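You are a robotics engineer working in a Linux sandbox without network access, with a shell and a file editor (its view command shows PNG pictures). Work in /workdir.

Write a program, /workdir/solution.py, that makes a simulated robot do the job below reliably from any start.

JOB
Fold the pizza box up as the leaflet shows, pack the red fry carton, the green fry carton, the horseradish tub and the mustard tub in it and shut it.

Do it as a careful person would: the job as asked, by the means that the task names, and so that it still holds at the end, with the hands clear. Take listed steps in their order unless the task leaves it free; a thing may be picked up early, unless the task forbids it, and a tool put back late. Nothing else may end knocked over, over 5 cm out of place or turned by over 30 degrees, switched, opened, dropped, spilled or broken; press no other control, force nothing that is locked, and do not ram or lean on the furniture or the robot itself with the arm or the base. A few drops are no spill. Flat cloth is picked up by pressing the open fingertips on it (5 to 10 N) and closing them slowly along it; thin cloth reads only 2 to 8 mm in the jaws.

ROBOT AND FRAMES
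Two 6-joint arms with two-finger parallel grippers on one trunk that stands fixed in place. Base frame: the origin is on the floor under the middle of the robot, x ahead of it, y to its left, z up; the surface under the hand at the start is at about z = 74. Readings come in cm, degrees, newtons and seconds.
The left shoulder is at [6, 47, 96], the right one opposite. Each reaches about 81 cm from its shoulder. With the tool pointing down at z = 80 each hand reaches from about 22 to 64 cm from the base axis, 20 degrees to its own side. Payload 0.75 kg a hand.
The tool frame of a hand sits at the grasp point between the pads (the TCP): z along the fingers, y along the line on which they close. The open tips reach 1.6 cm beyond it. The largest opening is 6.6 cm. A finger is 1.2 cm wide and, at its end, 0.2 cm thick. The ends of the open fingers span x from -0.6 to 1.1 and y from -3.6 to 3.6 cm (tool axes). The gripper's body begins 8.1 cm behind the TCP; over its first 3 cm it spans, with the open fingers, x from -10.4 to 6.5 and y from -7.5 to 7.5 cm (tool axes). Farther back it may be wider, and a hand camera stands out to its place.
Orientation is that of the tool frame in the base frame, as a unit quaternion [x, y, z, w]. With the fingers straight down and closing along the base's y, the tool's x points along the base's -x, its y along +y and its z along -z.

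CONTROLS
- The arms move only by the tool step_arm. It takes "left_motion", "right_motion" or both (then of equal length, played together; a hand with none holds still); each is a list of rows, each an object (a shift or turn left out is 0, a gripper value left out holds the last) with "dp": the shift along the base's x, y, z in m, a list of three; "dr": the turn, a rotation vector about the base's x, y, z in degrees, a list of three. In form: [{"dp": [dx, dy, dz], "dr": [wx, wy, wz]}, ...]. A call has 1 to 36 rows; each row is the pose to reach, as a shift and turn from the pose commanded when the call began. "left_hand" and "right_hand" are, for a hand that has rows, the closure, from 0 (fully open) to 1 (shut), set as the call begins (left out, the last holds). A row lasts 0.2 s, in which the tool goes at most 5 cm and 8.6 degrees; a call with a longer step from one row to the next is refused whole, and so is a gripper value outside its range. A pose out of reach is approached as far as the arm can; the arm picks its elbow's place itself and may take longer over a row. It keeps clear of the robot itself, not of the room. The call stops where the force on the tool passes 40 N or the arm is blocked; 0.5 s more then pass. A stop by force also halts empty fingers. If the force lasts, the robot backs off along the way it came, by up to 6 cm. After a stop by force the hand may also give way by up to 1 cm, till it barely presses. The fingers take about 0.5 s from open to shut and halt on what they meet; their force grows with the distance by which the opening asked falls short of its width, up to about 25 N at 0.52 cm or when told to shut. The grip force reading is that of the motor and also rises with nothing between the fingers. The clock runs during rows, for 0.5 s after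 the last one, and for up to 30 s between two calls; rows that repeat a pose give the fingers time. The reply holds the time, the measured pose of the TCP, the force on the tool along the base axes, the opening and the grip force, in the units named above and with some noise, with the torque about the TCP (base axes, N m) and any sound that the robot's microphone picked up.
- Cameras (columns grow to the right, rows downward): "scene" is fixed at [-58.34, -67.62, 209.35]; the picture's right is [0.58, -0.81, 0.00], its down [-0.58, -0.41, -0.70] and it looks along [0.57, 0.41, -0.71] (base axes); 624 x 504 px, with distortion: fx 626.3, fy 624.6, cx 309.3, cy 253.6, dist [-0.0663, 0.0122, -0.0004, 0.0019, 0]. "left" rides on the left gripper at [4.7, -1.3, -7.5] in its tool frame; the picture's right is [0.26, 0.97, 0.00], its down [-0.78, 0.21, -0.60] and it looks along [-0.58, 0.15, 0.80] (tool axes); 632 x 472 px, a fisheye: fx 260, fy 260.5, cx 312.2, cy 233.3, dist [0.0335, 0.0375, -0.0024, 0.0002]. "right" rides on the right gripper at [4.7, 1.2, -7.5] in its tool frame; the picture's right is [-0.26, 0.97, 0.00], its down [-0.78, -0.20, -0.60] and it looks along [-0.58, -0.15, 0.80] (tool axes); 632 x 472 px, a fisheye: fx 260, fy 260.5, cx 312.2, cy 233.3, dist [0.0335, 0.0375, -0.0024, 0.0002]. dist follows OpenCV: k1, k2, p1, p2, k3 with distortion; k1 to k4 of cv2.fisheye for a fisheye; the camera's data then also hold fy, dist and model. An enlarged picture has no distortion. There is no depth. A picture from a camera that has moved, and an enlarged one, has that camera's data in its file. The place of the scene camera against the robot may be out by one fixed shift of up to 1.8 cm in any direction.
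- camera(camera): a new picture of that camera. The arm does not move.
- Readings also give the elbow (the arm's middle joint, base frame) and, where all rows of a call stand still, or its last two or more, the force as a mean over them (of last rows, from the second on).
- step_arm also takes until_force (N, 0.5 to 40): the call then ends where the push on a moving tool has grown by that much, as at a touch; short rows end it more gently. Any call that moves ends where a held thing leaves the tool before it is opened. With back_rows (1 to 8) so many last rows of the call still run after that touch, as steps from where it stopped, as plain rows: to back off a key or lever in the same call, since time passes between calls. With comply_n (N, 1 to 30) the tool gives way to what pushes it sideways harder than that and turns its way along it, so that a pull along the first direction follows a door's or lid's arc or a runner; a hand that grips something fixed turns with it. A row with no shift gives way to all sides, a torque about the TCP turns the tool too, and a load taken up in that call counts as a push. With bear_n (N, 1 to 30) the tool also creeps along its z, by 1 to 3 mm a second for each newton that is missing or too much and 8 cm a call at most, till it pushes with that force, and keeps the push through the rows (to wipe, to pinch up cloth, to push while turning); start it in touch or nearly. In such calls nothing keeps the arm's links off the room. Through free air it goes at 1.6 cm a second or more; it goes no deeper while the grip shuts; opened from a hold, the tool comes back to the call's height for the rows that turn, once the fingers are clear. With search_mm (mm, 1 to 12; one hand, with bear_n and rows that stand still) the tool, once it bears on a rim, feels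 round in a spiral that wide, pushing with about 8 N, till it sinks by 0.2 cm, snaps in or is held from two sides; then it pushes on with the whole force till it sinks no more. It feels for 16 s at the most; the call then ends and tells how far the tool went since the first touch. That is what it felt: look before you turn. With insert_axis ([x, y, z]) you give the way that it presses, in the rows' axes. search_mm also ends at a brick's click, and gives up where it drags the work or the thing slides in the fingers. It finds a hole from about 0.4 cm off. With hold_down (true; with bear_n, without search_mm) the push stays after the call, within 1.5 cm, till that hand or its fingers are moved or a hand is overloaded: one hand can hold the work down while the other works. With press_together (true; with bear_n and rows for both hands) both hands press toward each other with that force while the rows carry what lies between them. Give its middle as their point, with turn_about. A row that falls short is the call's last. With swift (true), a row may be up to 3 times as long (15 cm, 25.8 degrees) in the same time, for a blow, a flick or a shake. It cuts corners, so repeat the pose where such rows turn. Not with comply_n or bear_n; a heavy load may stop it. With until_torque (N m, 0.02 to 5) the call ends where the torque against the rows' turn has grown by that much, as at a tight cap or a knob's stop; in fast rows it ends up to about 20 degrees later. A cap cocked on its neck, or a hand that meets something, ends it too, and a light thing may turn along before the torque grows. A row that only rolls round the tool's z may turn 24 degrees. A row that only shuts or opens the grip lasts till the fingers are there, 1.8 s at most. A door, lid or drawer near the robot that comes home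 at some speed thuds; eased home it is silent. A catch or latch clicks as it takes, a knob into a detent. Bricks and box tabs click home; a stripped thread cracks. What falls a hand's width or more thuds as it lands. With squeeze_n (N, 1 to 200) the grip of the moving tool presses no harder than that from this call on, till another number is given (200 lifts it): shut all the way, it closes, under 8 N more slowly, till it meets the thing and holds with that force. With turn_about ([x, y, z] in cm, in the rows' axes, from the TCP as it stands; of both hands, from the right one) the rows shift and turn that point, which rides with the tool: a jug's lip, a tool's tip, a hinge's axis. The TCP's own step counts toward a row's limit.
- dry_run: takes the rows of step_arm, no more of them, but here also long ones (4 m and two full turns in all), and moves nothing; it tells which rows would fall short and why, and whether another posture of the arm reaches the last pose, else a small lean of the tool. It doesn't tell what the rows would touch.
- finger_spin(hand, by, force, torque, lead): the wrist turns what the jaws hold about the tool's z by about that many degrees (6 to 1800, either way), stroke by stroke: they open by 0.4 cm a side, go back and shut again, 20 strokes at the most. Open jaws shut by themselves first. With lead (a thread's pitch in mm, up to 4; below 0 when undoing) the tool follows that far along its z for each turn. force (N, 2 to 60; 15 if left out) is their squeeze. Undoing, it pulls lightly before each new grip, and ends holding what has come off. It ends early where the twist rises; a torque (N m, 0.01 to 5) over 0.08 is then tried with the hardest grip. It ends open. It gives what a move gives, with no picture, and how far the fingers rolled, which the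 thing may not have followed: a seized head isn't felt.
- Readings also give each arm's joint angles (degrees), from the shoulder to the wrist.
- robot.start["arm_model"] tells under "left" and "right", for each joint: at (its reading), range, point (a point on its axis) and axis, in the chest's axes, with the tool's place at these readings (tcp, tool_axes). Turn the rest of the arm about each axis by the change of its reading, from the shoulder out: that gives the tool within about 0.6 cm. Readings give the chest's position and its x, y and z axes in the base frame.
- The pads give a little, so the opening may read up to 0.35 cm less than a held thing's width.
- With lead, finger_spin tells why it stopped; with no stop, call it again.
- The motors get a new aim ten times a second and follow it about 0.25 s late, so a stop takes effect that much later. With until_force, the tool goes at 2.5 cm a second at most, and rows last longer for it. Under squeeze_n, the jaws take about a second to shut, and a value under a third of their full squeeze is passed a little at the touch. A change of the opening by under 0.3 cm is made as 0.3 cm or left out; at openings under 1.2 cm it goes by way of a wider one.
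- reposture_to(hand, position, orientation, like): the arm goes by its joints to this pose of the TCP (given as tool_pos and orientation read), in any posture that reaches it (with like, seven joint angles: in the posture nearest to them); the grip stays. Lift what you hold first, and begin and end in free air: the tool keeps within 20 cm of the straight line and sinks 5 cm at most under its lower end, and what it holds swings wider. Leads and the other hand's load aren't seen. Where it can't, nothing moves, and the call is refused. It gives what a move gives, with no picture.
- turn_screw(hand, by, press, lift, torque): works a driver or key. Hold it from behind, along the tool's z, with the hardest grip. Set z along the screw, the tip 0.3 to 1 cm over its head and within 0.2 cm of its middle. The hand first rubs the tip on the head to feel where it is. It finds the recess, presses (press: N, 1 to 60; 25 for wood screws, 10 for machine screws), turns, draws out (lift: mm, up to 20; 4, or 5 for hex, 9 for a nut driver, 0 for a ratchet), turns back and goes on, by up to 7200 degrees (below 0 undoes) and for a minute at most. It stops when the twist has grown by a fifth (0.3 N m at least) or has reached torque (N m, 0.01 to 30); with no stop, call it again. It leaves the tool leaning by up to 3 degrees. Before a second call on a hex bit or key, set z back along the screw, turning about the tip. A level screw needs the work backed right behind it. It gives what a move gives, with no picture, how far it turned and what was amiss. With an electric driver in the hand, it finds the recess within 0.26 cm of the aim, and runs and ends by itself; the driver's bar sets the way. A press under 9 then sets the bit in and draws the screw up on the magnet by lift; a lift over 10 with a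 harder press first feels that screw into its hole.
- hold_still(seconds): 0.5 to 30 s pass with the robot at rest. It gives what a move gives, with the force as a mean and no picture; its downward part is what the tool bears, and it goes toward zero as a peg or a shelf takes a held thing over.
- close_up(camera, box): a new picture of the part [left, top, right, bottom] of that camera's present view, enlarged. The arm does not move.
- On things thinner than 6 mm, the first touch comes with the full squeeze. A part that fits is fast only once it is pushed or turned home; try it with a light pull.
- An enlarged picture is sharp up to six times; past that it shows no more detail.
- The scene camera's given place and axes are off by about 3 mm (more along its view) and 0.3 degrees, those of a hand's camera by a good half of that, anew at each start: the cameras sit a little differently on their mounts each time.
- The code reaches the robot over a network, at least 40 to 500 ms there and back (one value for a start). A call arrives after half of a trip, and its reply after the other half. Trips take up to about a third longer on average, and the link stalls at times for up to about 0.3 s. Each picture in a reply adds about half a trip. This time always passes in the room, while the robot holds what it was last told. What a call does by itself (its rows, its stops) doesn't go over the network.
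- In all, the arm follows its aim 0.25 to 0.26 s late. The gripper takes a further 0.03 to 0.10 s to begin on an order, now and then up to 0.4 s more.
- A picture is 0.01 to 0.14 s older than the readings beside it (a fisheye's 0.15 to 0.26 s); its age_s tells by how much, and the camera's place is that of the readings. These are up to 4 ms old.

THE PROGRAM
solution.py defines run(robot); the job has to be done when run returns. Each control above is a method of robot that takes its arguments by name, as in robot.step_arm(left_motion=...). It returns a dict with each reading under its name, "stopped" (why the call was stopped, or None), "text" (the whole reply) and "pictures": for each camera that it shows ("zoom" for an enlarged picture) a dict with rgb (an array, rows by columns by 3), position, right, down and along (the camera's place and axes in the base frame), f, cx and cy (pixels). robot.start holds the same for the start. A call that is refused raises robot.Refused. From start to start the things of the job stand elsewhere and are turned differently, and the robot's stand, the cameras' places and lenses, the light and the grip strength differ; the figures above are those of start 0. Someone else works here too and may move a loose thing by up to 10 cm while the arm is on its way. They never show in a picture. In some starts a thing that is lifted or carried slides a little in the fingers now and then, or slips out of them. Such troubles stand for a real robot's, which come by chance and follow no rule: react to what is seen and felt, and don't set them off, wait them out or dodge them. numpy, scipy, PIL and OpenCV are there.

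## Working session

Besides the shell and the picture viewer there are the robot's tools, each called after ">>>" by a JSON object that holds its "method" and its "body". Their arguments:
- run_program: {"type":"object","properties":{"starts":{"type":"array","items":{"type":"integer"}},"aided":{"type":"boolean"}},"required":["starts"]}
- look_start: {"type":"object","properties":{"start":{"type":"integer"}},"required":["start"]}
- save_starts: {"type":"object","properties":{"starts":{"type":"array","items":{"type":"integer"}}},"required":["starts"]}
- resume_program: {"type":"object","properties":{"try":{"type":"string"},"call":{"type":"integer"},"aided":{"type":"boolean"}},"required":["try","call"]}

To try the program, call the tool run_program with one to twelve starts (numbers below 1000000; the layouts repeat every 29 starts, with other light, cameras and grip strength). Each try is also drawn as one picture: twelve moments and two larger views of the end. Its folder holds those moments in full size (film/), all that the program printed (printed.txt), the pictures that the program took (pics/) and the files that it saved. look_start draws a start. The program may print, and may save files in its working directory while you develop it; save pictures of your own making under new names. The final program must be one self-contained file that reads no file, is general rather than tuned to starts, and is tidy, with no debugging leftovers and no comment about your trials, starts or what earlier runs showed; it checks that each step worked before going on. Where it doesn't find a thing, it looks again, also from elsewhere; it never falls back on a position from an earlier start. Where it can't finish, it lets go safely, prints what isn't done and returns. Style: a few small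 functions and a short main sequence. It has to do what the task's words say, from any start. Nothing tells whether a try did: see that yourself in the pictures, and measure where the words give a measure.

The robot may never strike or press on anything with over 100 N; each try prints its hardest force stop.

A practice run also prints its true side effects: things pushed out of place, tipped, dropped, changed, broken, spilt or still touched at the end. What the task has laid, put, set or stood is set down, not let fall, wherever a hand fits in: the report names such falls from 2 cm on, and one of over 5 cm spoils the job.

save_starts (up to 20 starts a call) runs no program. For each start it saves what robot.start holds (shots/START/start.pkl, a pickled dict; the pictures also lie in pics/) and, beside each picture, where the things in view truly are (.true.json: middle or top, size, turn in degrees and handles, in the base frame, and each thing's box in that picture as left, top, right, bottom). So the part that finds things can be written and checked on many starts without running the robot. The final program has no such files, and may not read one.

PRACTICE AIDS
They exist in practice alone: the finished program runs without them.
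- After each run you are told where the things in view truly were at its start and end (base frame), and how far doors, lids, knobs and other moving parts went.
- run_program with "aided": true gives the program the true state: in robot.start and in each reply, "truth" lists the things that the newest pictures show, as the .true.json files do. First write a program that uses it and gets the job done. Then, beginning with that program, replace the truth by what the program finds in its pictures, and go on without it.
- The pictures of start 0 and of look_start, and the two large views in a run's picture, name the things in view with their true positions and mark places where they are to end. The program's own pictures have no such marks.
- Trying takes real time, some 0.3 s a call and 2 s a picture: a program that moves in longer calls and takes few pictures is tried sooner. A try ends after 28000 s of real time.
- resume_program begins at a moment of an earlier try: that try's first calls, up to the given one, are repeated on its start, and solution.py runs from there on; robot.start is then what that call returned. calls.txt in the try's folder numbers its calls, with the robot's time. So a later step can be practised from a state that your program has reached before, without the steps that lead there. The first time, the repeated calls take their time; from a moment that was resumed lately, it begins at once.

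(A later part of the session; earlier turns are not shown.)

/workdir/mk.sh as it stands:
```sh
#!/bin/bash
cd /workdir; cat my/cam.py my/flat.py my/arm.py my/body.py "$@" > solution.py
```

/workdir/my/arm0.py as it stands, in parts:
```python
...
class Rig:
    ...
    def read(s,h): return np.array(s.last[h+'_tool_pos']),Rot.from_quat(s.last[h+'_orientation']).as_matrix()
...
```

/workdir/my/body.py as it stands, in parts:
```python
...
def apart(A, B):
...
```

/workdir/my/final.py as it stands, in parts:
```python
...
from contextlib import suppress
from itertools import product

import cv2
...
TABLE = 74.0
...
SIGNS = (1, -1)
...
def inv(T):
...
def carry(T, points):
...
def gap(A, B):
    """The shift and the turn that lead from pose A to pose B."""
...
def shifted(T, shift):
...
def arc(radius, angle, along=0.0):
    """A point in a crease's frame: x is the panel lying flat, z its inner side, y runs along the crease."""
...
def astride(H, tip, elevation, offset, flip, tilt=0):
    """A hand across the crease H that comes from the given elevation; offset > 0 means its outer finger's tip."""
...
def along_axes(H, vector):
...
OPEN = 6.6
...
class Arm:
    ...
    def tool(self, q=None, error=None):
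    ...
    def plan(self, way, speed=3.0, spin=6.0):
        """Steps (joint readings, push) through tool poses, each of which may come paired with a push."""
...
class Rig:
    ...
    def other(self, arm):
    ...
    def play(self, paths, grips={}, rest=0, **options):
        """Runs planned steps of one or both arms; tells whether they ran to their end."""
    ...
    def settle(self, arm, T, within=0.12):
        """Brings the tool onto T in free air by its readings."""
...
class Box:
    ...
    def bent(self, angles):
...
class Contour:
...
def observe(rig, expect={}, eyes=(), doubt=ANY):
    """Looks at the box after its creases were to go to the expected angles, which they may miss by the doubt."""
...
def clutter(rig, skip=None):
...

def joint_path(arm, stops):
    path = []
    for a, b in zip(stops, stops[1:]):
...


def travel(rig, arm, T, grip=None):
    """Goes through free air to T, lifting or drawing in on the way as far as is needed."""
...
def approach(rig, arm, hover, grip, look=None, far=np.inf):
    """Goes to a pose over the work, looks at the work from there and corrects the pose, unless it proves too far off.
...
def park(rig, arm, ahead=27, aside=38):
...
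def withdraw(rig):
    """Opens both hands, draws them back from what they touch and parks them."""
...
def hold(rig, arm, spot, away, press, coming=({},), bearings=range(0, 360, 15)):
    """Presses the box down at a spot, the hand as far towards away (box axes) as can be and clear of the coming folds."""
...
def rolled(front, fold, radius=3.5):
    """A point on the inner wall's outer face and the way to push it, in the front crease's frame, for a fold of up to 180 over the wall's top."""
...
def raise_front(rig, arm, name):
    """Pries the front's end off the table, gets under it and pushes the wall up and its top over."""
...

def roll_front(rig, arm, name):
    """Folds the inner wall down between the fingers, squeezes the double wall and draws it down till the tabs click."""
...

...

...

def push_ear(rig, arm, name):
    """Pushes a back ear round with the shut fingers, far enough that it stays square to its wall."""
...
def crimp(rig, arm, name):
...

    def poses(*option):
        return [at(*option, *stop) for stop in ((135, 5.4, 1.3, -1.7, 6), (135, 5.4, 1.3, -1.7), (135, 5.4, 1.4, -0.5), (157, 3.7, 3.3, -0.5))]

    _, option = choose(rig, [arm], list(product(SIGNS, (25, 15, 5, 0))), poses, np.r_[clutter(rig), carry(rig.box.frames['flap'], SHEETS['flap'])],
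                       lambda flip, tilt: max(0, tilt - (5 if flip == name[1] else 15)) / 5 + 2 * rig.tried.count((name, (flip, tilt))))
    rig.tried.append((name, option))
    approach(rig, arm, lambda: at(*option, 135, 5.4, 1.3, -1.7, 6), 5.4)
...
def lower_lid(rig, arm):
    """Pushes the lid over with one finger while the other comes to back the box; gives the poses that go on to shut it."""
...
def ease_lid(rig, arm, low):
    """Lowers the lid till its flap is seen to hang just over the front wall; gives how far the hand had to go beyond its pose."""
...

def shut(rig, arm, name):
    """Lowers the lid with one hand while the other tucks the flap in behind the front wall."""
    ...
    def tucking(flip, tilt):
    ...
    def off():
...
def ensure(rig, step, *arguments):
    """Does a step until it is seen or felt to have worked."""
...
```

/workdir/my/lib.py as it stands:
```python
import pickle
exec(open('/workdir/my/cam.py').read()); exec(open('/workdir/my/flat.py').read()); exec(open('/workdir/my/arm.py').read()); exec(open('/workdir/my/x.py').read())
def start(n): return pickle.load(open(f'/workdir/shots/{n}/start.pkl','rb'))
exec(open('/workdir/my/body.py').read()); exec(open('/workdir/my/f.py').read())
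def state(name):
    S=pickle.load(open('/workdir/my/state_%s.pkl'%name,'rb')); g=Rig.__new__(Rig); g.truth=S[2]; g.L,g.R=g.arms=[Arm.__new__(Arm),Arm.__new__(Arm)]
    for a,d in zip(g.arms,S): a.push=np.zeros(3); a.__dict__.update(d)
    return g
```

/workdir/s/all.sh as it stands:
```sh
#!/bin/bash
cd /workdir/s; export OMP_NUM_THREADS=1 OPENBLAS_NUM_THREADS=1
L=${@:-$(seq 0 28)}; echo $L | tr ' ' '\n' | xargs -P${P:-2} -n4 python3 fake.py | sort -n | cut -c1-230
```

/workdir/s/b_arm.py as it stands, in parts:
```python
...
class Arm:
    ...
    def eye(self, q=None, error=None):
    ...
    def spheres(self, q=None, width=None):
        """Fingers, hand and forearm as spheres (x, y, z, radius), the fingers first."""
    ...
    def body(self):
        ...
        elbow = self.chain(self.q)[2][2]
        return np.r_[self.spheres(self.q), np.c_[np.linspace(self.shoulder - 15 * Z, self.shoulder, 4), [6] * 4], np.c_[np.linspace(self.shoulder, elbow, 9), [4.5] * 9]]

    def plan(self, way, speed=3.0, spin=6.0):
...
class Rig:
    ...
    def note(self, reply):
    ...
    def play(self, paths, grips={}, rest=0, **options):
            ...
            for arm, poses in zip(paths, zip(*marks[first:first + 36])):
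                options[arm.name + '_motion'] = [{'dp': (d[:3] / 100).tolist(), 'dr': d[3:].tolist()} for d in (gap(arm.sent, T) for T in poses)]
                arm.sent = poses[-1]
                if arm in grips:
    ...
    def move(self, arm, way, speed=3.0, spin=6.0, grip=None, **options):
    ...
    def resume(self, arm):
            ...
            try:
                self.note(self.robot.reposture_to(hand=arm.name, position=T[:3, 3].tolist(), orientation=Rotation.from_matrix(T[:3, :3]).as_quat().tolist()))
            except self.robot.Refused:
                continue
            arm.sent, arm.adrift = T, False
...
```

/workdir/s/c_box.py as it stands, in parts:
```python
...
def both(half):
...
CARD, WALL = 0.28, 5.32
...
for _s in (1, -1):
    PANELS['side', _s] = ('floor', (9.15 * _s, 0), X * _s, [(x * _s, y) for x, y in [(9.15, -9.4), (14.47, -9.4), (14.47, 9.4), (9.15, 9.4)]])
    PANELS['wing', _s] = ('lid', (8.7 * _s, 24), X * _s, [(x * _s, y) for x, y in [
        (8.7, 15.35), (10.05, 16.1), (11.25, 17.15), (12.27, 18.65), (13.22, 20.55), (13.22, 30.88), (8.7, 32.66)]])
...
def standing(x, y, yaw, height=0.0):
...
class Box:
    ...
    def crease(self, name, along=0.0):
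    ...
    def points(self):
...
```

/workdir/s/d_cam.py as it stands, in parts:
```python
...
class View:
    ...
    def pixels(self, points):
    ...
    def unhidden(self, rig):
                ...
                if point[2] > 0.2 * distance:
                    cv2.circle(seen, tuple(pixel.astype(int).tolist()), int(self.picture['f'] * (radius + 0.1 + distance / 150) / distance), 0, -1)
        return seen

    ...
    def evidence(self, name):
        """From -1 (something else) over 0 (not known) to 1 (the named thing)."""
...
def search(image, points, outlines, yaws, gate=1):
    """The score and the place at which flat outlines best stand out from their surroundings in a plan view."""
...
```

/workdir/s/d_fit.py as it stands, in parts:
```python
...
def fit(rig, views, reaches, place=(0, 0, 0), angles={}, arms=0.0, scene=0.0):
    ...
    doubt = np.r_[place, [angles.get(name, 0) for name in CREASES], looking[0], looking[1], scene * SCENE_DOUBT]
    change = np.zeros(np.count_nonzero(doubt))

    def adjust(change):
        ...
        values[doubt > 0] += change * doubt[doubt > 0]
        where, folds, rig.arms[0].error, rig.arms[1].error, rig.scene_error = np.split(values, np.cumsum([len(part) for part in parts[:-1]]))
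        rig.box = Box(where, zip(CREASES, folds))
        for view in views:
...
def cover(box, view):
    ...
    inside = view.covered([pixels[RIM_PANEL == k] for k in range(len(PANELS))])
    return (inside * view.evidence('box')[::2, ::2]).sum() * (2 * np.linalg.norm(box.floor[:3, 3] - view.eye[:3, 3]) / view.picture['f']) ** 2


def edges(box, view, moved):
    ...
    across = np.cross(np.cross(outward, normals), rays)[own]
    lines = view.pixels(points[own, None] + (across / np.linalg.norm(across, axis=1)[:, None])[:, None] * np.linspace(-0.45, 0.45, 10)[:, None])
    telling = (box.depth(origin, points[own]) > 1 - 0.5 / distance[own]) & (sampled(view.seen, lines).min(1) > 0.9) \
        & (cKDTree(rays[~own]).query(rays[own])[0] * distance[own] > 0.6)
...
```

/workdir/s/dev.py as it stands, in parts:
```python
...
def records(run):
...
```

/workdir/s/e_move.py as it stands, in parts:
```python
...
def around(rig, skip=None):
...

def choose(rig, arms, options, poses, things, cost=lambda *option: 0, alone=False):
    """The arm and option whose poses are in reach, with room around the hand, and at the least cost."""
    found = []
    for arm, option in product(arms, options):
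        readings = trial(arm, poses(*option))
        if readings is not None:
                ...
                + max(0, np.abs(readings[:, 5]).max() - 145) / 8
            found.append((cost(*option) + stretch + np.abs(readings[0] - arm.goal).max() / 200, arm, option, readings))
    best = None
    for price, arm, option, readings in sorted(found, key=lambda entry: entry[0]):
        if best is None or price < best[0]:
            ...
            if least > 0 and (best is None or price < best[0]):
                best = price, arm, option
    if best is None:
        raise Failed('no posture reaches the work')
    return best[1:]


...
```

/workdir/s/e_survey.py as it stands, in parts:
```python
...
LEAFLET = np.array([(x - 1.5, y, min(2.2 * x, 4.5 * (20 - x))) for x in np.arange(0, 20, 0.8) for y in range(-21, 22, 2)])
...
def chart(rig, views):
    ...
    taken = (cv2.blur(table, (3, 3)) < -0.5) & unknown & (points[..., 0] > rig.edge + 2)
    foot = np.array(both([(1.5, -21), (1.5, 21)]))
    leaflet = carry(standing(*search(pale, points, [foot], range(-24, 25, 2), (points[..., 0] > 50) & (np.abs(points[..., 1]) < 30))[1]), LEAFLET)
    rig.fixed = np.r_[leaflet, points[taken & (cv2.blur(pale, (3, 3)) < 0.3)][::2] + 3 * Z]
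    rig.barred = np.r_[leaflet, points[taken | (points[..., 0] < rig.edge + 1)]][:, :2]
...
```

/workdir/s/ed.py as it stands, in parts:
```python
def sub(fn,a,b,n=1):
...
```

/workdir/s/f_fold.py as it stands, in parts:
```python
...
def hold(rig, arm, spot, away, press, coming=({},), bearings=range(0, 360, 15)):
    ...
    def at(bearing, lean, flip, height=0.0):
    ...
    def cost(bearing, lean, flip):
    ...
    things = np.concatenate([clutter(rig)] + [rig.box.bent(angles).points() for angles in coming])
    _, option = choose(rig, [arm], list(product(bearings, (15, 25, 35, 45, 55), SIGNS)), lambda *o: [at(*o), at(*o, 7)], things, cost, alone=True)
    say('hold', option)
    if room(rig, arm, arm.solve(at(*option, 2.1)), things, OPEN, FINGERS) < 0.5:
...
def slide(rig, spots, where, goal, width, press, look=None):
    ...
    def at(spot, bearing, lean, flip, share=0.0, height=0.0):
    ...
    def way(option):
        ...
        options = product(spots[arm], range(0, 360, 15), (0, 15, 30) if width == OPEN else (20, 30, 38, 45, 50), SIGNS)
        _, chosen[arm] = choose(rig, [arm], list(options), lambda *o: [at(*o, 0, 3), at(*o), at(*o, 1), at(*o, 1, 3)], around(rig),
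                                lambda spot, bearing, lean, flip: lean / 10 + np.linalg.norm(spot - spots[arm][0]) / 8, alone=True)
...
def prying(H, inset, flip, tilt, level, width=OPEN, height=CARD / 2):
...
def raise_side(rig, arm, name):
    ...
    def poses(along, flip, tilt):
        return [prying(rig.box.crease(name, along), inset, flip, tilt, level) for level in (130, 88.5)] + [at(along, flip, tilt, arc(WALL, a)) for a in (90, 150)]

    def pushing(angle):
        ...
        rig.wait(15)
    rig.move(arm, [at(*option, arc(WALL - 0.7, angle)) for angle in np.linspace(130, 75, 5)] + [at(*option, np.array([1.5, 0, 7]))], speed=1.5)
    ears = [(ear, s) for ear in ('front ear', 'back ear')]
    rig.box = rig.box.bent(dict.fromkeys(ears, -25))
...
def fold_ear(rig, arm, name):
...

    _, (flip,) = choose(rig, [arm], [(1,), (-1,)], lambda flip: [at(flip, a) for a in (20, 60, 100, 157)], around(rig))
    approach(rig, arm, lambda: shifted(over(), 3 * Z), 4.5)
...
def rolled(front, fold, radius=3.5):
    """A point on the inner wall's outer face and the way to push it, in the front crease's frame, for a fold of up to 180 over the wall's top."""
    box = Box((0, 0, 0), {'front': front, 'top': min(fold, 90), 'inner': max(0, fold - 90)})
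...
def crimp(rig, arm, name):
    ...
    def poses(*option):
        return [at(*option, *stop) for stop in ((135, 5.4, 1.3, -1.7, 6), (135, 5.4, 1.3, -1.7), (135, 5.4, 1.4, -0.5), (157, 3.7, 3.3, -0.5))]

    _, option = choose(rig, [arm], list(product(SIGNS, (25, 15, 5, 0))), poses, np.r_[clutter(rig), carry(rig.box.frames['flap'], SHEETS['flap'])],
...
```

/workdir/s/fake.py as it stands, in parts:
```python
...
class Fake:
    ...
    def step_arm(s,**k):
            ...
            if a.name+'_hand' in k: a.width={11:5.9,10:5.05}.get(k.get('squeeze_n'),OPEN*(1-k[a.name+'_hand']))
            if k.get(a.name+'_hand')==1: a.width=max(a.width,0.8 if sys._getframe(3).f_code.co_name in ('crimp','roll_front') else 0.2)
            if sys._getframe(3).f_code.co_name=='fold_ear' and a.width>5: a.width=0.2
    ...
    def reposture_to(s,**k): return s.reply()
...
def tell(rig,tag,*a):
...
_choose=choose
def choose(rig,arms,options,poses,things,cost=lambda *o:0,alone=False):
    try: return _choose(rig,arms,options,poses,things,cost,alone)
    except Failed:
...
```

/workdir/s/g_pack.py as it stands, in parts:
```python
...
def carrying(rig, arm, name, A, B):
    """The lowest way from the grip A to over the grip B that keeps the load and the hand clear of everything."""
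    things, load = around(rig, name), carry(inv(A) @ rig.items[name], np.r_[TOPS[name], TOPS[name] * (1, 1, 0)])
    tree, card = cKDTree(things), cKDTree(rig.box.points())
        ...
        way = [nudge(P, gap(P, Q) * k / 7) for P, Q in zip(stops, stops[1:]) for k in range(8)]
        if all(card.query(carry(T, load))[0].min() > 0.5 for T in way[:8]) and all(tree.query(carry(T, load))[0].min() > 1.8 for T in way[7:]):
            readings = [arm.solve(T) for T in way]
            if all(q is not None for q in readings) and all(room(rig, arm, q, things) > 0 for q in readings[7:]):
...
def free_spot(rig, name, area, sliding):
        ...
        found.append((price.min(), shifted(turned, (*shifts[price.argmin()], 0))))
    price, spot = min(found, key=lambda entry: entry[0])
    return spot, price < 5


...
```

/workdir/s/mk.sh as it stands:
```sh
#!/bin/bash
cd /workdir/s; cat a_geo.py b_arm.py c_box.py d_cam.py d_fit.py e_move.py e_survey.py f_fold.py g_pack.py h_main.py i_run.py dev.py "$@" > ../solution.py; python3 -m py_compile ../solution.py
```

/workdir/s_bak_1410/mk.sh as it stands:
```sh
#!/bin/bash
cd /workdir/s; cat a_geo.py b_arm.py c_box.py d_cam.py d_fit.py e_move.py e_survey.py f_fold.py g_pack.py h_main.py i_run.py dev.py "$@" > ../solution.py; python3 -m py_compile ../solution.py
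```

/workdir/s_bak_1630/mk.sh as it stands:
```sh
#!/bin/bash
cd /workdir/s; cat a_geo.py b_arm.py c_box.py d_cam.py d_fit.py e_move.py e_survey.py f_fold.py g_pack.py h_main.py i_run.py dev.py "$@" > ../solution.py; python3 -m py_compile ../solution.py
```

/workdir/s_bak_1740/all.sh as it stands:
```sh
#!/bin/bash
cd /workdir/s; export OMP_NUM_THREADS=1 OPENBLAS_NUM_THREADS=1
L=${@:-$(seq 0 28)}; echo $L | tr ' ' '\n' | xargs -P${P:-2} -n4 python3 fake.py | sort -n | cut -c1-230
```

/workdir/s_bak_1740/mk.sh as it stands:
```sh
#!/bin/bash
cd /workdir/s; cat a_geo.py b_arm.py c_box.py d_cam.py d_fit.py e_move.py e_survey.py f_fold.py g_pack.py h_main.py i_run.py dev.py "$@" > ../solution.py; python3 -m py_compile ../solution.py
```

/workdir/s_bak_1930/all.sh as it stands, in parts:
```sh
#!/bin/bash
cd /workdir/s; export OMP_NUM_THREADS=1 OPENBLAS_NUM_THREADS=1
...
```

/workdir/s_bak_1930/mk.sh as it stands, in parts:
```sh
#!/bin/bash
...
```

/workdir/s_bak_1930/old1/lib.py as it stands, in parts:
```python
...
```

```bash
cd /workdir/s; export PYTHONPATH=/workdir/s; cat > /tmp/e.py <<'E'
from ed import sub
sub('b_arm.py','''        return np.r_[self.spheres(self.q), np.c_[np.linspace(self.shoulder - 15 * Z, self.shoulder, 4), [6] * 4], np.c_[np.linspace(self.shoulder, elbow, 9), [4.5] * 9]]
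''','''        base, upper = np.linspace(self.shoulder - 15 * Z, self.shoulder, 4), np.linspace(self.shoulder, elbow, 9)
        return np.r_[self.spheres(self.q), np.c_[base, [6] * 4], np.c_[upper, [4.5] * 9]]
''')
sub('b_arm.py','''                options[arm.name + '_motion'] = [{'dp': (d[:3] / 100).tolist(), 'dr': d[3:].tolist()} for d in (gap(arm.sent, T) for T in poses)]
''','''                rows = (gap(arm.sent, T) for T in poses)
                options[arm.name + '_motion'] = [{'dp': (d[:3] / 100).tolist(), 'dr': d[3:].tolist()} for d in rows]
''')
sub('b_arm.py','''            try:
                self.note(self.robot.reposture_to(hand=arm.name, position=T[:3, 3].tolist(), orientation=Rotation.from_matrix(T[:3, :3]).as_quat().tolist()))
''','''            orientation = Rotation.from_matrix(T[:3, :3]).as_quat()
            try:
                self.note(self.robot.reposture_to(hand=arm.name, position=T[:3, 3].tolist(), orientation=orientation.tolist()))
''')
sub('c_box.py','''X * _s, [(x * _s, y) for x, y in [(9.15, -9.4), (14.47, -9.4), (14.47, 9.4), (9.15, 9.4)]])''','''X * _s, [(x * _s, y) for x, y in [
        (9.15, -9.4), (14.47, -9.4), (14.47, 9.4), (9.15, 9.4)]])''')
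sub('d_cam.py','''                    cv2.circle(seen, tuple(pixel.astype(int).tolist()), int(self.picture['f'] * (radius + 0.1 + distance / 150) / distance), 0, -1)
''','''                    size = int(self.picture['f'] * (radius + 0.1 + distance / 150) / distance)
                    cv2.circle(seen, tuple(pixel.astype(int).tolist()), size, 0, -1)
''')
sub('d_fit.py','''        where, folds, rig.arms[0].error, rig.arms[1].error, rig.scene_error = np.split(values, np.cumsum([len(part) for part in parts[:-1]]))
''','''        where, folds, rig.arms[0].error, rig.arms[1].error, rig.scene_error = np.split(values, cuts)
''')
sub('d_fit.py','''    change = np.zeros(np.count_nonzero(doubt))
''','''    change, cuts = np.zeros(np.count_nonzero(doubt)), np.cumsum([len(part) for part in parts[:-1]])
''')
sub('d_fit.py','''    return (inside * view.evidence('box')[::2, ::2]).sum() * (2 * np.linalg.norm(box.floor[:3, 3] - view.eye[:3, 3]) / view.picture['f']) ** 2
''','''    pitch = 2 * np.linalg.norm(box.floor[:3, 3] - view.eye[:3, 3]) / view.picture['f']
    return (inside * view.evidence('box')[::2, ::2]).sum() * pitch ** 2
''')
sub('d_fit.py','''    lines = view.pixels(points[own, None] + (across / np.linalg.norm(across, axis=1)[:, None])[:, None] * np.linspace(-0.45, 0.45, 10)[:, None])
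''','''    across /= np.linalg.norm(across, axis=1)[:, None]
    lines = view.pixels(points[own, None] + across[:, None] * np.linspace(-0.45, 0.45, 10)[:, None])
''')
sub('e_survey.py','''    foot = np.array(both([(1.5, -21), (1.5, 21)]))
    leaflet = carry(standing(*search(pale, points, [foot], range(-24, 25, 2), (points[..., 0] > 50) & (np.abs(points[..., 1]) < 30))[1]), LEAFLET)
''','''    foot, behind = np.array(both([(1.5, -21), (1.5, 21)])), (points[..., 0] > 50) & (np.abs(points[..., 1]) < 30)
    leaflet = carry(standing(*search(pale, points, [foot], range(-24, 25, 2), behind)[1]), LEAFLET)
''')
F='f_fold.py'
sub(F,'''    _, option = choose(rig, [arm], list(product(bearings, (15, 25, 35, 45, 55), SIGNS)), lambda *o: [at(*o), at(*o, 7)], things, cost, alone=True)
''','''    option = choose(rig, arm, product(bearings, (15, 25, 35, 45, 55), SIGNS), lambda *o: [at(*o), at(*o, 7)], things, cost, alone=True)
''')
sub(F,'''        return [prying(rig.box.crease(name, along), inset, flip, tilt, level) for level in (130, 88.5)] + [at(along, flip, tilt, arc(WALL, a)) for a in (90, 150)]
''','''        lifting = [prying(rig.box.crease(name, along), inset, flip, tilt, level) for level in (130, 88.5)]
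        return lifting + [at(along, flip, tilt, arc(WALL, angle)) for angle in (90, 150)]
''')
sub(F,'''    rig.move(arm, [at(*option, arc(WALL - 0.7, angle)) for angle in np.linspace(130, 75, 5)] + [at(*option, np.array([1.5, 0, 7]))], speed=1.5)
''','''    leaving = [*(arc(WALL - 0.7, angle) for angle in np.linspace(130, 75, 5)), np.array([1.5, 0, 7])]
    rig.move(arm, [at(*option, tip) for tip in leaving], speed=1.5)
''')
sub(F,'''    """A point on the inner wall's outer face and the way to push it, in the front crease's frame, for a fold of up to 180 over the wall's top."""''','''    """A point on the inner wall's outer face and the way to push it, in the front crease's frame; fold is its angle to the wall."""''')
sub(F,'''        return [at(*option, *stop) for stop in ((135, 5.4, 1.3, -1.7, 6), (135, 5.4, 1.3, -1.7), (135, 5.4, 1.4, -0.5), (157, 3.7, 3.3, -0.5))]
''','''        stops = (135, 5.4, 1.3, -1.7, 6), (135, 5.4, 1.3, -1.7), (135, 5.4, 1.4, -0.5), (157, 3.7, 3.3, -0.5)
        return [at(*option, *stop) for stop in stops]
''')
sub('g_pack.py','''        if all(card.query(carry(T, load))[0].min() > 0.5 for T in way[:8]) and all(tree.query(carry(T, load))[0].min() > 1.8 for T in way[7:]):
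''','''        if apart(card, way[:8], 0.5) and apart(tree, way[7:], 1.8):
''')
sub('g_pack.py','''    things, load = around(rig, name), carry(inv(A)''','''    def apart(tree, poses, margin):
        return all(tree.query(carry(T, load))[0].min() > margin for T in poses)

    things, load = around(rig, name), carry(inv(A)''')
sub('g_pack.py','''        price = np.linalg.norm(shifts, axis=1) / 12 + abs(yaw) / 200 - np.minimum(ease, 2.5) / 2 - np.minimum(np.minimum(apart, clear), 2.75) \\
            + 10 * (clear < 1.1) + 20 * (apart < 0.75)
''','''        margins = np.minimum(ease, 2.5) / 2 + np.minimum(np.minimum(apart, clear), 2.75)
        price = np.linalg.norm(shifts, axis=1) / 12 + abs(yaw) / 200 - margins + 10 * (clear < 1.1) + 20 * (apart < 0.75)
''')
sub('g_pack.py','''    spot, price < 5''','''    spot, price < 5''') if 0 else None
sub('g_pack.py','''    price, spot = min(found, key=lambda entry: entry[0])
    return spot, price < 5
''','''    price, goal = min(found, key=lambda entry: entry[0])
    return goal, price < 5
''')
# choose() is only ever asked about one arm
sub('e_move.py','''def choose(rig, arms, options, poses, things, cost=lambda *option: 0, alone=False):
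    """The arm and option whose poses are in reach, with room around the hand, and at the least cost."""
    found = []
    for arm, option in product(arms, options):
''','''def choose(rig, arm, options, poses, things, cost=lambda *option: 0, alone=False):
    """The option whose poses are in the arm's reach, with room around the hand, and at the least cost."""
    found = []
    for option in options:
''')
sub('e_move.py',"/ 200, arm, option, readings))","/ 200, option, readings))")
sub('e_move.py',"for price, arm, option, readings in sorted","for price, option, readings in sorted")
sub('e_move.py',"best = price, arm, option\n","best = price, option\n")
sub('e_move.py',"    return best[1:]\n","    return best[1]\n")
import re
for f in ('f_fold.py','g_pack.py'):
    s=open(f).read()
    s=re.sub(r'_, (option|chosen\[arm\]) = choose\(rig, \[(\w+)\], ',r'\1 = choose(rig, \2, ',s)
    s=s.replace('_, (flip,) = choose(rig, [arm], [(1,), (-1,)], ','flip, = choose(rig, arm, product(SIGNS), ').replace('list(options)','options')
    def unlist(m):
        return m.group(1)+m.group(2)
    out=''; 
    while 'list(product(' in s:
        i=s.index('list(product('); j=i+5; d=0
        for k in range(j,len(s)):
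            d+=s[k]=='('; d-=s[k]==')'
            if s[k]==')' and d==0: break
        s=s[:i]+s[j:k+1]+s[k+2:]
    open(f,'w').write(s)
sub('fake.py','''def choose(rig,arms,options,poses,things,cost=lambda *o:0,alone=False):
    try: return _choose(rig,arms,options,poses,things,cost,alone)''','''def choose(rig,arm,options,poses,things,cost=lambda *o:0,alone=False):
    options=list(options); arms=[arm]
    try: return _choose(rig,arm,options,poses,things,cost,alone)''')
E
python3 /tmp/e.py; grep -n -A1 'choose(' f_fold.py g_pack.py e_survey.py | cut -c1-200
```

```text
f_fold.py:22:    option = choose(rig, arm, product(bearings, (15, 25, 35, 45, 55), SIGNS), lambda *o: [at(*o), at(*o, 7)], things, cost, alone=True)
f_fold.py-23-    say('hold', option)
--
f_fold.py:51:        chosen[arm] = choose(rig, arm, options, lambda *o: [at(*o, 0, 3), at(*o), at(*o, 1), at(*o, 1, 3)], around(rig),
f_fold.py-52-                                lambda spot, bearing, lean, flip: lean / 10 + np.linalg.norm(spot - spots[arm][0]) / 8, alone=True)
--
f_fold.py:144:    option = choose(rig, arm, product((-3 * s, -5 * s, -7 * s), SIGNS, range(-25, 26, 5)), poses, around(rig),
f_fold.py-145-                       lambda along, flip, tilt: abs(tilt) / 5 + abs(along) / 2)
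--
f_fold.py:180:    flip, = choose(rig, arm, product(SIGNS), lambda flip: [at(flip, a) for a in (20, 60, 100, 157)], around(rig))
f_fold.py-181-    approach(rig, arm, lambda: shifted(over(), 3 * Z), 4.5)
--
f_fold.py:210:    option = choose(rig, arm, product(SIGNS, range(-20, 21, 10)), lambda *o: poses(*o)[::2], around(rig), lambda flip, tilt: abs(tilt) / 10)
f_fold.py-211-    say('sweep', option)
--
f_fold.py:241:    flip, = choose(rig, arm, product(SIGNS), lambda flip: [at(flip, tip, OPEN)[0] for tip in ((5, 0, 8), (-4, 0, 6), (-4, 0, 1))], clutter(rig))
f_fold.py-242-    approach(rig, arm, lambda: raising()[0][0], OPEN)
--
f_fold.py:287:    option = choose(rig, arm, product(range(0, 360, 30), (0, 10, 20, 30, 40, 50), SIGNS), lambda *o: [at(*o, a)[0] for a in (start, 60, 157)],
f_fold.py-288-                       around(rig), lambda bearing, lean, flip: lean / 12)
--
f_fold.py:312:        option = choose(rig, arm, product((0, -3, 3), SIGNS, range(-20, 21, 10)),
f_fold.py-313-                           lambda along, *o: [prying(rig.box.crease('flap', along), 1.3, *o, level) for level in (130, 88.5)],
--
f_fold.py:317:    option = choose(rig, arm, product(SIGNS, range(-40, 41, 10)), lambda *o: poses(*o)[::2], clutter(rig), lambda flip, tilt: abs(tilt) / 10)
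f_fold.py-318-    say('lid sweep', option)
--
f_fold.py:335:    option = choose(rig, arm, product(SIGNS, tilts, alongs), lambda *o: [at(*o, start, 4)] + [at(*o, a) for a in np.linspace(start, top, 4)],
f_fold.py-336-                       clutter(rig), lambda flip, tilt, along: abs(tilt - tilts[0]) / 10 + abs(along - alongs[0]) / 3)
--
f_fold.py:359:    option = choose(rig, arm, product(SIGNS, (25, 15, 5, 0)), poses, np.r_[clutter(rig), carry(rig.box.frames['flap'], SHEETS['flap'])],
f_fold.py-360-                       lambda flip, tilt: max(0, tilt - (5 if flip == name[1] else 15)) / 5 + 2 * rig.tried.count((name, (flip, tilt))))
--
f_fold.py:420:    option = choose(rig, arm, product(SIGNS, range(-40, 41, 10)), poses, clutter(rig), lambda flip, tilt: abs(tilt) / 10)
f_fold.py-421-    say('shut', option)
--
f_fold.py:465:    option = choose(rig, helper, product(SIGNS, range(-40, 41, 10)), tucking, clutter(rig), lambda flip, tilt: abs(tilt) / 10)
f_fold.py-466-    say('tuck', option)
--
g_pack.py:92:    option = choose(rig, arm, product(kind.turns, (0, 180), (0, 10, 20, 30), SIGNS), poses, things, cost)
g_pack.py-93-    if not approach(rig, arm, lambda: shifted(ends(*option)[0], 5 * Z), OPEN, lambda: locate(rig, name, arm), 3):
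--
g_pack.py:191:    option = choose(rig, arm, product((10, 15, 5, 20), SIGNS), lambda *o: [at(*o, start[1] - 1, 7), at(*o, start[1] - 1), at(*o, to)],
g_pack.py-192-                       around(rig), lambda lean, flip: abs(lean - 10) / 10)
```

```bash
cd /workdir/s; export PYTHONPATH=/workdir/s; cat > /tmp/e.py <<'E'
from ed import sub
F='f_fold.py'
sub(F,"option = choose(rig, arm, product(SIGNS, range(-20, 21, 10)), lambda *o: poses(*o)[::2], around(rig), lambda flip, tilt: abs(tilt) / 10)","option = least_tilt(rig, arm, 20, lambda *o: poses(*o)[::2], around(rig))")
sub(F,"option = choose(rig, arm, product(SIGNS, range(-40, 41, 10)), lambda *o: poses(*o)[::2], clutter(rig), lambda flip, tilt: abs(tilt) / 10)","option = least_tilt(rig, arm, 40, lambda *o: poses(*o)[::2], clutter(rig))")
sub(F,"option = choose(rig, arm, product(SIGNS, range(-40, 41, 10)), poses, clutter(rig), lambda flip, tilt: abs(tilt) / 10)","option = least_tilt(rig, arm, 40, poses, clutter(rig))")
sub(F,"option = choose(rig, helper, product(SIGNS, range(-40, 41, 10)), tucking, clutter(rig), lambda flip, tilt: abs(tilt) / 10)","option = least_tilt(rig, helper, 40, tucking, clutter(rig))")
sub('e_move.py','''def joint_path(arm, stops):
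''','''def least_tilt(rig, arm, most, poses, things):
    """The way round and the sideways tilt for a hand that works across a crease."""
    return choose(rig, arm, product(SIGNS, range(-most, most + 1, 10)), poses, things, lambda flip, tilt: abs(tilt) / 10)


def joint_path(arm, stops):
''')
sub(F,'''    option = choose(rig, arm, product(range(0, 360, 30), (0, 10, 20, 30, 40, 50), SIGNS), lambda *o: [at(*o, a)[0] for a in (start, 60, 157)],
                       around(rig), lambda bearing, lean, flip: lean / 12)
''','''    option = choose(rig, arm, product(range(0, 360, 30), range(0, 51, 10), SIGNS), lambda *o: [at(*o, a)[0] for a in (start, 60, 157)],
                       around(rig), lambda bearing, lean, flip: lean / 12)
''')
sub(F,'''    option = choose(rig, arm, product(SIGNS, tilts, alongs), lambda *o: [at(*o, start, 4)] + [at(*o, a) for a in np.linspace(start, top, 4)],
                       clutter(rig), lambda flip, tilt, along: abs(tilt - tilts[0]) / 10 + abs(along - alongs[0]) / 3)
''','''    def poses(*option):
        return [at(*option, start, 4)] + [at(*option, angle) for angle in np.linspace(start, top, 4)]

    option = choose(rig, arm, product(SIGNS, tilts, alongs), poses, clutter(rig),
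                       lambda flip, tilt, along: abs(tilt - tilts[0]) / 10 + abs(along - alongs[0]) / 3)
''')
s=open(F).read()
i,j=s.index('def roll_front('),s.index('def push_ear(')
s=s[:i]+'''def straddling(rig, flip, tip, width, push=0, elevation=90):
    """A hand across the front wall, placed by the tip of its inner finger, and its downward push."""
    return astride(rig.box.crease('front'), np.array(tip, float), elevation, -width / 2, flip), -push * Z


def fold_inner(rig, arm, at):
    """Stands the front wall up and folds its inner wall down between the fingers."""
    def raising():
        front = rig.box.angles['front']
        if rig.box.angles['top'] + rig.box.angles['inner'] > 88 and front > 30:
            return [at(tip + arc(OPEN, 145), OPEN, 0, 55) for tip in (arc(10, 43), arc(3.8, 30), arc(3.8, 60), arc(3.8, 88))]
        tips = {angle: rolled(angle, max(angle, 45))[0] for angle in range(18, 91, 8) if angle > min(front - 3, 45)}
        return [at(tips[min(tips)] + 3 * X, OPEN)] + [at(tip, OPEN, 3 * (angle > 70), 105 - 0.3 * angle) for angle, tip in tips.items()]

    approach(rig, arm, lambda: raising()[0][0], OPEN)
    if (rig.move(arm, raising()[1:], speed=1.5) and rig.move(arm, [at(rolled(90, 100)[0], 4.6, 3, 78)], grip=4.6, speed=0.5)
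            and rig.move(arm, [at((-3.9, 0, 3), 4.4, 5)], speed=0.7)):
        rig.move(arm, [at((-1.6, 0, 0.6), 2, 8), at((-0.8, 0, 0.8), 1, 3)], speed=0.6, grip=0, squeeze_n=14, rest=2)
    tell(rig, 'closed', arm.width, arm.force.round())


def lock_inner(rig, arm, at):
    """Squeezes the double wall and draws it down; tells whether its tabs were heard to click."""
    rig.clicks = 0
    for squeeze in (9, 13, 17):
        if not 0.5 < arm.width < 3.5:
            break
        for push in (0, -5, 5, -5, 0):
            rig.move(arm, [at((-arm.width, 0, 1), arm.width + 0.15, push)], grip=0, squeeze_n=200, rest=2)
            tell(rig, 'squeezed', arm.width, arm.force.round())
            if arm.width < 0.95:
                break
        for push in range(16, 45, 7):
            if not rig.clicks and arm.width > 0.5 and arm.force[2] < 28 and arm.tool()[2, 3] > TABLE + 2:
                rig.move(arm, [at((-0.85, 0, 0.5), 1, push)], grip=0, squeeze_n=squeeze, rest=1)
                tell(rig, 'pushed', push, arm.width, arm.force.round())
        rig.move(arm, [at((-0.85, 0, 0.5), 1)])
        if rig.clicks:
            break
        rig.move(arm, [at((-1.2, 0, 1.2), 1.7)], grip=1.7, squeeze_n=200, rest=1)
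    return rig.clicks > 0


def roll_front(rig, arm, name):
    """Rolls the front wall over the ears and locks it in the floor."""
    if rig.box.angles['front'] < 15 and not raise_front(rig, arm, 'front'):
        return False
    hold(rig, rig.other(arm), (0, 5.5, 0.4), Y, 15)
    tips = (5, 0, 8), (-4, 0, 6), (-4, 0, 1)
    flip, = choose(rig, arm, product(SIGNS), lambda flip: [straddling(rig, flip, tip, OPEN)[0] for tip in tips], clutter(rig))
    at = partial(straddling, rig, flip)
    fold_inner(rig, arm, at)
    locked = lock_inner(rig, arm, at)
    T = at((-0.85, 0, 0.8), 1)[0] if locked else arm.tool()
    rig.move(arm, [T, T, T, shifted(T, 7 * Z)], grip=4 if locked else OPEN, squeeze_n=200)
    if locked:
        rig.box = rig.box.bent({'front': 89.5, 'top': 81.5, name: 98, **dict.fromkeys(product(('side', 'front ear'), SIGNS), 90)})
    observe(rig, {} if locked else {'front': 54, 'top': 50, name: 50}, [arm])
    return locked


'''+s[j:]
i=s.index('def shut(')
s=s[:i]+'''def tucking(rig, arm):
    """The poses in which shut fingers meet the hanging flap, guide it in behind the front wall and leave."""
    box, hinge = rig.box, np.array([-19.3, 0, 5.31])
    fold, touch = carry(inv(box.crease('front')) @ box.crease('flap'), [0 * X, arc(3.7, box.angles['flap'])])
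    slope = np.degrees(np.arctan2(*(fold - hinge)[::-2])) - 10
    stops = [touch + (2, 0, 0.7), touch + (0.5, 0, 0.2)]
    stops += [hinge + arc(*polar) for polar in ((17, slope), (17, 4), (17.1, 1.2), (17.9, 2.2), (20, 4), (25, 9))]

    def poses(flip, tilt):
        return [astride(box.crease('front'), tip, 25, 0, flip, tilt) for tip in stops]

    return poses(*least_tilt(rig, arm, 40, poses, clutter(rig)))


def tuck_flap(rig, arm, lower, deeper):
    """Guides the flap in with the other hand while the given one brings the lid down."""
    helper = rig.other(arm)
    first, *tuck = tucking(rig, helper)
    travel(rig, helper, first, 0)
    rig.settle(helper, first)
    rig.move(helper, tuck[:2], speed=0.5, rest=2)
    tell(rig, 'tucking', helper.force.round())
    rig.play({helper: helper.plan(tuck[2:4], 0.5), arm: arm.plan([lower], 0.15)}, rest=2)
    tell(rig, 'tucking', helper.force.round())
    rig.play({helper: helper.plan(tuck[4:5], 0.2), arm: arm.plan([(deeper, -3 * Z)], 0.2)}, rest=2)
    tell(rig, 'tucking', helper.force.round())
    rig.move(helper, tuck[5:], speed=1)


def shut(rig, arm, name):
    """Lowers the lid, tucks its flap in, presses it home and sees whether it stays down with the hands off."""
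    helper = rig.other(arm)
    hold(rig, helper, (0, -9.55, 5.6), 0 * Y, 10, [{'back': 90, name: angle} for angle in (35, 45, 55, 65)], [270])
    low, lower, deeper, home = lower_lid(rig, arm)
    rig.held = None
    rig.move(helper, [shifted(helper.tool(), along_axes(rig.box.floor, shift)) for shift in ((0, 0, 0.6), (0, -6, 2))])
    beyond = ease_lid(rig, arm, low)
    lower, deeper, home = shifted(lower, beyond), shifted(deeper, beyond), shifted(home, beyond / 2)
    tuck_flap(rig, arm, lower, deeper)
    rig.move(arm, [(home, -8 * Z)], speed=0.4, rest=8)
    tell(rig, 'tucking', helper.force.round())
    rig.move(arm, [lower, lower, lower, (home, -8 * Z)], speed=0.4, rest=20)
    tell(rig, 'tucking', helper.force.round())
    rig.move(arm, [shifted(home, along_axes(rig.box.floor, shift)) for shift in ((0, 0.3, 0.5), (0, 8, 16))])
    park(rig, arm)
    park(rig, helper)
    rig.box = rig.box.bent({'flap': 86})
    angles = observe(rig, {'back': 88, name: 93}, rig.arms).angles
    if angles['back'] + angles[name] > 173:
        return True
    observe(rig, {'back': 52, name: 54, 'flap': 45}, rig.arms)
    return False
'''
open(F,'w').write(s)
sub('a_geo.py','from itertools import product\n','from functools import partial\nfrom itertools import product\n')
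# continuation lines of choose( follow the bracket
for f in ('f_fold.py','g_pack.py'):
    L=open(f).read().split('\n')
    for k,l in enumerate(L):
        if 'choose(' in l and l.endswith(','):
            n=l.index('choose(')+7; m=k+1
            while True:
                L[m]=' '*n+L[m].lstrip()
                if not L[m].endswith(','): break
                m+=1
    open(f,'w').write('\n'.join(L).rstrip('\n')+'\n\n\n')
E
python3 /tmp/e.py; sed -i "s/in ('crimp','roll_front')/in ('crimp','fold_inner','lock_inner')/" fake.py; python3 final.py; awk 'length>140{print FNR": "$0}' /workdir/my/final.py; ./all.sh 0 8 13 19 22 5 11 27
```

```text
1729 lines; over 140: 0 max 139
longest functions [(37, 'raise_side'), (28, 'transfer'), (27, 'fit'), (26, 'travel'), (25, 'pry'), (25, 'play'), (23, 'track'), (23, 'push_ear')]
Traceback (most recent call last):
Traceback (most recent call last):
  File "/workdir/s/fake.py", line 2, in <module>
    exec(open('/workdir/s/lib.py').read())
    ~~~~^^^^^^^^^^^^^^^^^^^^^^^^^^^^^^^^^^
  File "<string>", line 2, in <module>
  File "a_geo", line 7, in <module>
    def reply(s):
    ^^^^^^
ModuleNotFoundError: No module named 'cv2'
  File "/workdir/s/fake.py", line 2, in <module>
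    exec(open('/workdir/s/lib.py').read())
    ~~~~^^^^^^^^^^^^^^^^^^^^^^^^^^^^^^^^^^
  File "<string>", line 2, in <module>
  File "a_geo", line 7, in <module>
    def reply(s):
    ^^^^^^
ModuleNotFoundError: No module named 'cv2'
```

```bash
cd /workdir/s; ./all.sh 0 8 13 19 22 5 11 27; ./mk.sh
```

```text
Traceback (most recent call last):
  File "/workdir/s/fake.py", line 72, in <module>
    try: work(rig); out=f'ok {rig.robot.clock:.0f}s {rig.robot.n} calls'
         ~~~~^^^^^
  File "/workdir/s/fake.py", line 67, in work
    try: job(rig.robot)
         ~~~^^^^^^^^^^^
  File "i_run", line 13, in run
    for a in s.rig.arms:
        ^^^^^^^^^^^^^^^^
  File "dev", line 94, in ensure
  File "h_main", line 8, in ensure
    r={'stopped':None,'text':'click','clock':s.clock}; s.n+=1
               ^^^^^^^^^^^^^^^^^^^^^
  File "g_pack", line 178, in clear_away
  File "g_pack", line 152, in make_room
  File "g_pack", line 133, in free_spot
TypeError: unsupported operand type(s) for +: 'float' and 'itertools.product'
Traceback (most recent call last):
  File "/workdir/s/fake.py", line 72, in <module>
    try: work(rig); out=f'ok {rig.robot.clock:.0f}s {rig.robot.n} calls'
         ~~~~^^^^^
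  File "/workdir/s/fake.py", line 67, in work
    try: job(rig.robot)
         ~~~^^^^^^^^^^^
  File "i_run", line 13, in run
    for a in s.rig.arms:
        ^^^^^^^^^^^^^^^^
  File "dev", line 94, in ensure
  File "h_main", line 8, in ensure
    r={'stopped':None,'text':'click','clock':s.clock}; s.n+=1
               ^^^^^^^^^^^^^^^^^^^^^
  File "g_pack", line 178, in clear_away
  File "g_pack", line 152, in make_room
  File "g_pack", line 133, in free_spot
TypeError: unsupported operand type(s) for +: 'float' and 'itertools.product'
```

```bash
cd /workdir/s; sed -i 's/np.array(product(range(-30, 36), range(-50, 51)))/np.array(list(product(range(-30, 36), range(-50, 51))))/' g_pack.py; diff <(cat ../s_bak_1930/g_pack.py) g_pack.py | grep '^>' | cut -c1-170; grep -n 'product(' f_fold.py | grep -v 'choose(' | cut -c1-170;  ./all.sh 0 8 13 19 22 5 11 27; ./mk.sh
```

```text
>     def apart(tree, poses, margin):
>         return all(tree.query(carry(T, load))[0].min() > margin for T in poses)
> 
>         if apart(card, way[:8], 0.5) and apart(tree, way[7:], 1.8):
>     option = choose(rig, arm, product(kind.turns, (0, 180), (0, 10, 20, 30), SIGNS), poses, things, cost)
>         margins = np.minimum(ease, 2.5) / 2 + np.minimum(np.minimum(apart, clear), 2.75)
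>         price = np.linalg.norm(shifts, axis=1) / 12 + abs(yaw) / 200 - margins + 10 * (clear < 1.1) + 20 * (apart < 0.75)
>     price, goal = min(found, key=lambda entry: entry[0])
>     return goal, price < 5
>     option = choose(rig, arm, product((10, 15, 5, 20), SIGNS), lambda *o: [at(*o, start[1] - 1, 7), at(*o, start[1] - 1), at(*o, to)],
>                     around(rig), lambda lean, flip: abs(lean - 10) / 10)
50:        options = product(spots[arm], range(0, 360, 15), (0, 15, 30) if width == OPEN else (20, 30, 38, 45, 50), SIGNS)
280:        rig.box = rig.box.bent({'front': 89.5, 'top': 81.5, name: 98, **dict.fromkeys(product(('side', 'front ear'), SIGNS), 90)})
0 edge 23.5 ok 719s 245 calls ['red24', 'gre34', 'gre48'] cpu 49
5 edge 27.5 ok 673s 233 calls ['hor4', 'gre12'] cpu 39
8 edge 27.5 ok 734s 250 calls ['red27', 'red46', 'gre12'] cpu 53
11 edge 22.5 ok 687s 236 calls ['red4', 'gre12'] cpu 41
13 edge 32.5 ok 705s 242 calls ['red15', 'gre11', 'mus4'] cpu 43
19 edge 32.5 ok 723s 253 calls ['red6', 'hor3', 'gre7', 'mus6'] cpu 41
22 edge 22.5 ok 752s 259 calls ['red11', 'gre4', 'gre40', 'gre41', 'mus6'] cpu 60
27 edge 27.5 ok 676s 236 calls ['red4', 'gre7'] cpu 38
```

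```bash
cd /workdir/s; cat > /tmp/a.py <<'E'
exec(open('/workdir/s/lib.py').read())
for r in records('086_start158'):
    if r['kind']=='track' and 220<r['state']['n']<245: print(r['state']['n'],{k:round(r['state']['box'][1][k]) for k in ('front','top','inner')})
E
python3 /tmp/a.py; sed -n '222,232p' ../runs/086_start158/calls.txt | cut -c1-120; cat x4.py
```

```text
224 {'front': 37, 'top': 89, 'inner': 18}
228 {'front': 23, 'top': 6, 'inner': 45}
238 {'front': 23, 'top': 6, 'inner': 45}
242 {'front': 24, 'top': -1, 'inner': 49}
222 426.0 s step_arm
223 426.1 s close_up
224 426.1 s camera
225 427.2 s hold_still
226 432.4 s step_arm
227 432.4 s close_up
228 432.5 s camera
229 433.6 s hold_still
230 434.8 s close_up
231 440.1 s step_arm
232 443.3 s step_arm
def main(robot):
    rig=Rig(robot); arm=rig.arms[1]
    park(rig,arm); park(rig,rig.arms[0])
    first=True
    for y in (-5,-15,-28):
      for z in (76,81,90):
        out=[]
        for yaw in (0,45,90,135,180,270):
            xs=np.arange(30,12,-.5)
            P=[pose((x,y,z),turn(Z*yaw)@np.diag([-1.,1,-1])) for x in xs]
            rows=[{'dp':(d[:3]/100).tolist(),'dr':d[3:].tolist()} for d in (gap(arm.sent,T) for T in P)]
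            t=robot.r.dry_run(right_motion=rows)['text']
            if first or yaw==90 and z==76: say(t[:700]); first=False
            import re
            m=re.search(r'rows? (\d+)',t)
            out.append((yaw,xs[int(m.group(1))-1] if m else None,'body' in t))
        say(y,z,out)
```

```bash
cd /workdir/s; cat > x5.py <<'E'
def main(robot):
    rig=load(robot.r,'086_start158',228)
    for a in rig.arms: a.error=a.learnt
    ensure(rig,roll_front,rig.front,'inner')
    withdraw(rig)
E
./mk.sh x5.py
```

```text
(no output)
```

>>> {"method": "resume_program", "body": {"try": "086_start158", "call": 229, "aided": true}}

```text
start 158: the program ran to its end; ended at 469 s after 20 calls; force stops 0; side effects: none; picture: runs/087_start158/film.png
truly, at the start (base frame, cm): pizza box middle [46.8, 12.2, 74.1], turned 171.0 degrees; red fry carton middle [43.5, -29.1, 75.2], turned 83.0 degrees; pizza box inside top [46.8, 12.0, 74.3], turned 171.0 degrees; green fry carton middle [69.4, -28.6, 75.2], turned -107.0 degrees; horseradish tub middle [46.9, 40.8, 75.3], turned -55.0 degrees; mustard tub middle [64.1, 49.0, 75.3], turned 19.0 degrees; pizza box right lid wing middle [32.5, -10.4, 74.1], turned to 0.0 degrees (shut 90.0, open 0.0); pizza box right back ear middle [33.3, 1.8, 74.1], turned to 0.0 degrees (shut 90.0, open 0.0); pizza box right front ear middle [36.9, 26.0, 74.1], turned to -0.0 degrees (shut 90.0, open 0.0); pizza box lid middle [43.2, -11.7, 74.1], turned to 0.0 degrees (shut 90.0, open 0.0); pizza box right side middle [35.1, 13.9, 74.1], turned to -0.0 degrees (shut 90.0, open 0.0); pizza box back wall middle [45.0, 0.0, 74.1], turned to -0.0 degrees (shut 90.0, open 0.0); pizza box front wall middle [48.6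, 24.3, 74.1], turned to -0.0 degrees (shut 90.0, open 0.0); pizza box wall top middle [49.1, 27.3, 74.1], turned to -0.0 degrees (shut 90.0, open 0.0); pizza box lid flap middle [41.5, -22.9, 74.1], turned to 0.0 degrees (shut 90.0, open 0.0); pizza box inner wall middle [49.5, 30.2, 74.1], turned to -0.0 degrees (shut 90.0, open 0.0)
truly, at the end (base frame, cm): pizza box middle [41.7, 10.5, 74.1], turned -178.0 degrees; red fry carton middle [55.0, -34.5, 75.2], turned 105.0 degrees; pizza box inside top [41.7, 10.4, 74.3], turned -178.0 degrees; green fry carton middle [69.4, -28.6, 75.2], turned -107.0 degrees; horseradish tub middle [46.9, 40.8, 75.3], turned -55.0 degrees; mustard tub middle [64.1, 49.0, 75.3], turned 19.0 degrees; pizza box wall top middle [41.3, 19.9, 79.5], turned to 80.0 degrees (shut 90.0, open 0.0); pizza box front wall middle [41.3, 20.2, 76.8], turned to 89.6 degrees (shut 90.0, open 0.0); pizza box inner wall middle [41.4, 19.5, 77.0], turned to 99.1 degrees (shut 90.0, open 0.0); pizza box lid flap middle [43.0, -24.9, 74.2], turned to 0.1 degrees (shut 90.0, open 0.0); pizza box right lid wing middle [31.8, -14.3, 74.2], turned to 0.1 degrees (shut 90.0, open 0.0); pizza box right side middle [32.5, 10.2, 76.8], turned to 89.9 degrees (shut 90.0, open 0.0); blue peg tin middle [52.0, -46.0, 75.5], turned -90.0 degrees; pizza box lid middle [42.6, -13.6, 74.1], turned to -0.0 degrees (shut 90.0, open 0.0); clothes peg middle [51.0, -55.5, 74.5], turned -90.0 degrees; breaded fry middle [47.3, 61.7, 75.3], turned -93.0 degrees
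truly, parts that move: pizza box right lid wing turns from 90 (shut) to 0 (open) degrees: 0 at the start, 0 to 0.1 on the way, 0.1 at the end; pizza box right back ear turns from 90 (shut) to 0 (open) degrees: 0 at the start, -41.2 to 0 on the way, -20.5 at the end; pizza box right front ear turns from 90 (shut) to 0 (open) degrees: -0 at the start, -41.2 to 155.8 on the way, 89.6 at the end; pizza box lid turns from 90 (shut) to 0 (open) degrees: 0 at the start, -0.3 to 0 on the way, -0 at the end; pizza box right side turns from 90 (shut) to 0 (open) degrees: -0 at the start, -0 to 149.9 on the way, 89.9 at the end; pizza box back wall turns from 90 (shut) to 0 (open) degrees: -0 at the start, -0 to 0.2 on the way, 0 at the end; pizza box front wall turns from 90 (shut) to 0 (open) degrees: -0 at the start, -0.2 to 90.3 on the way, 89.6 at the end; pizza box wall top turns from 90 (shut) to 0 (open) degrees: -0 at the start, -0 to 96.4 on the way, 80 at the end
```

```bash
cd /workdir/s; ./mk.sh; df -h /workdir | tail -1
```

```text
/dev/vda        252G  9.5G   72G  12% /
```

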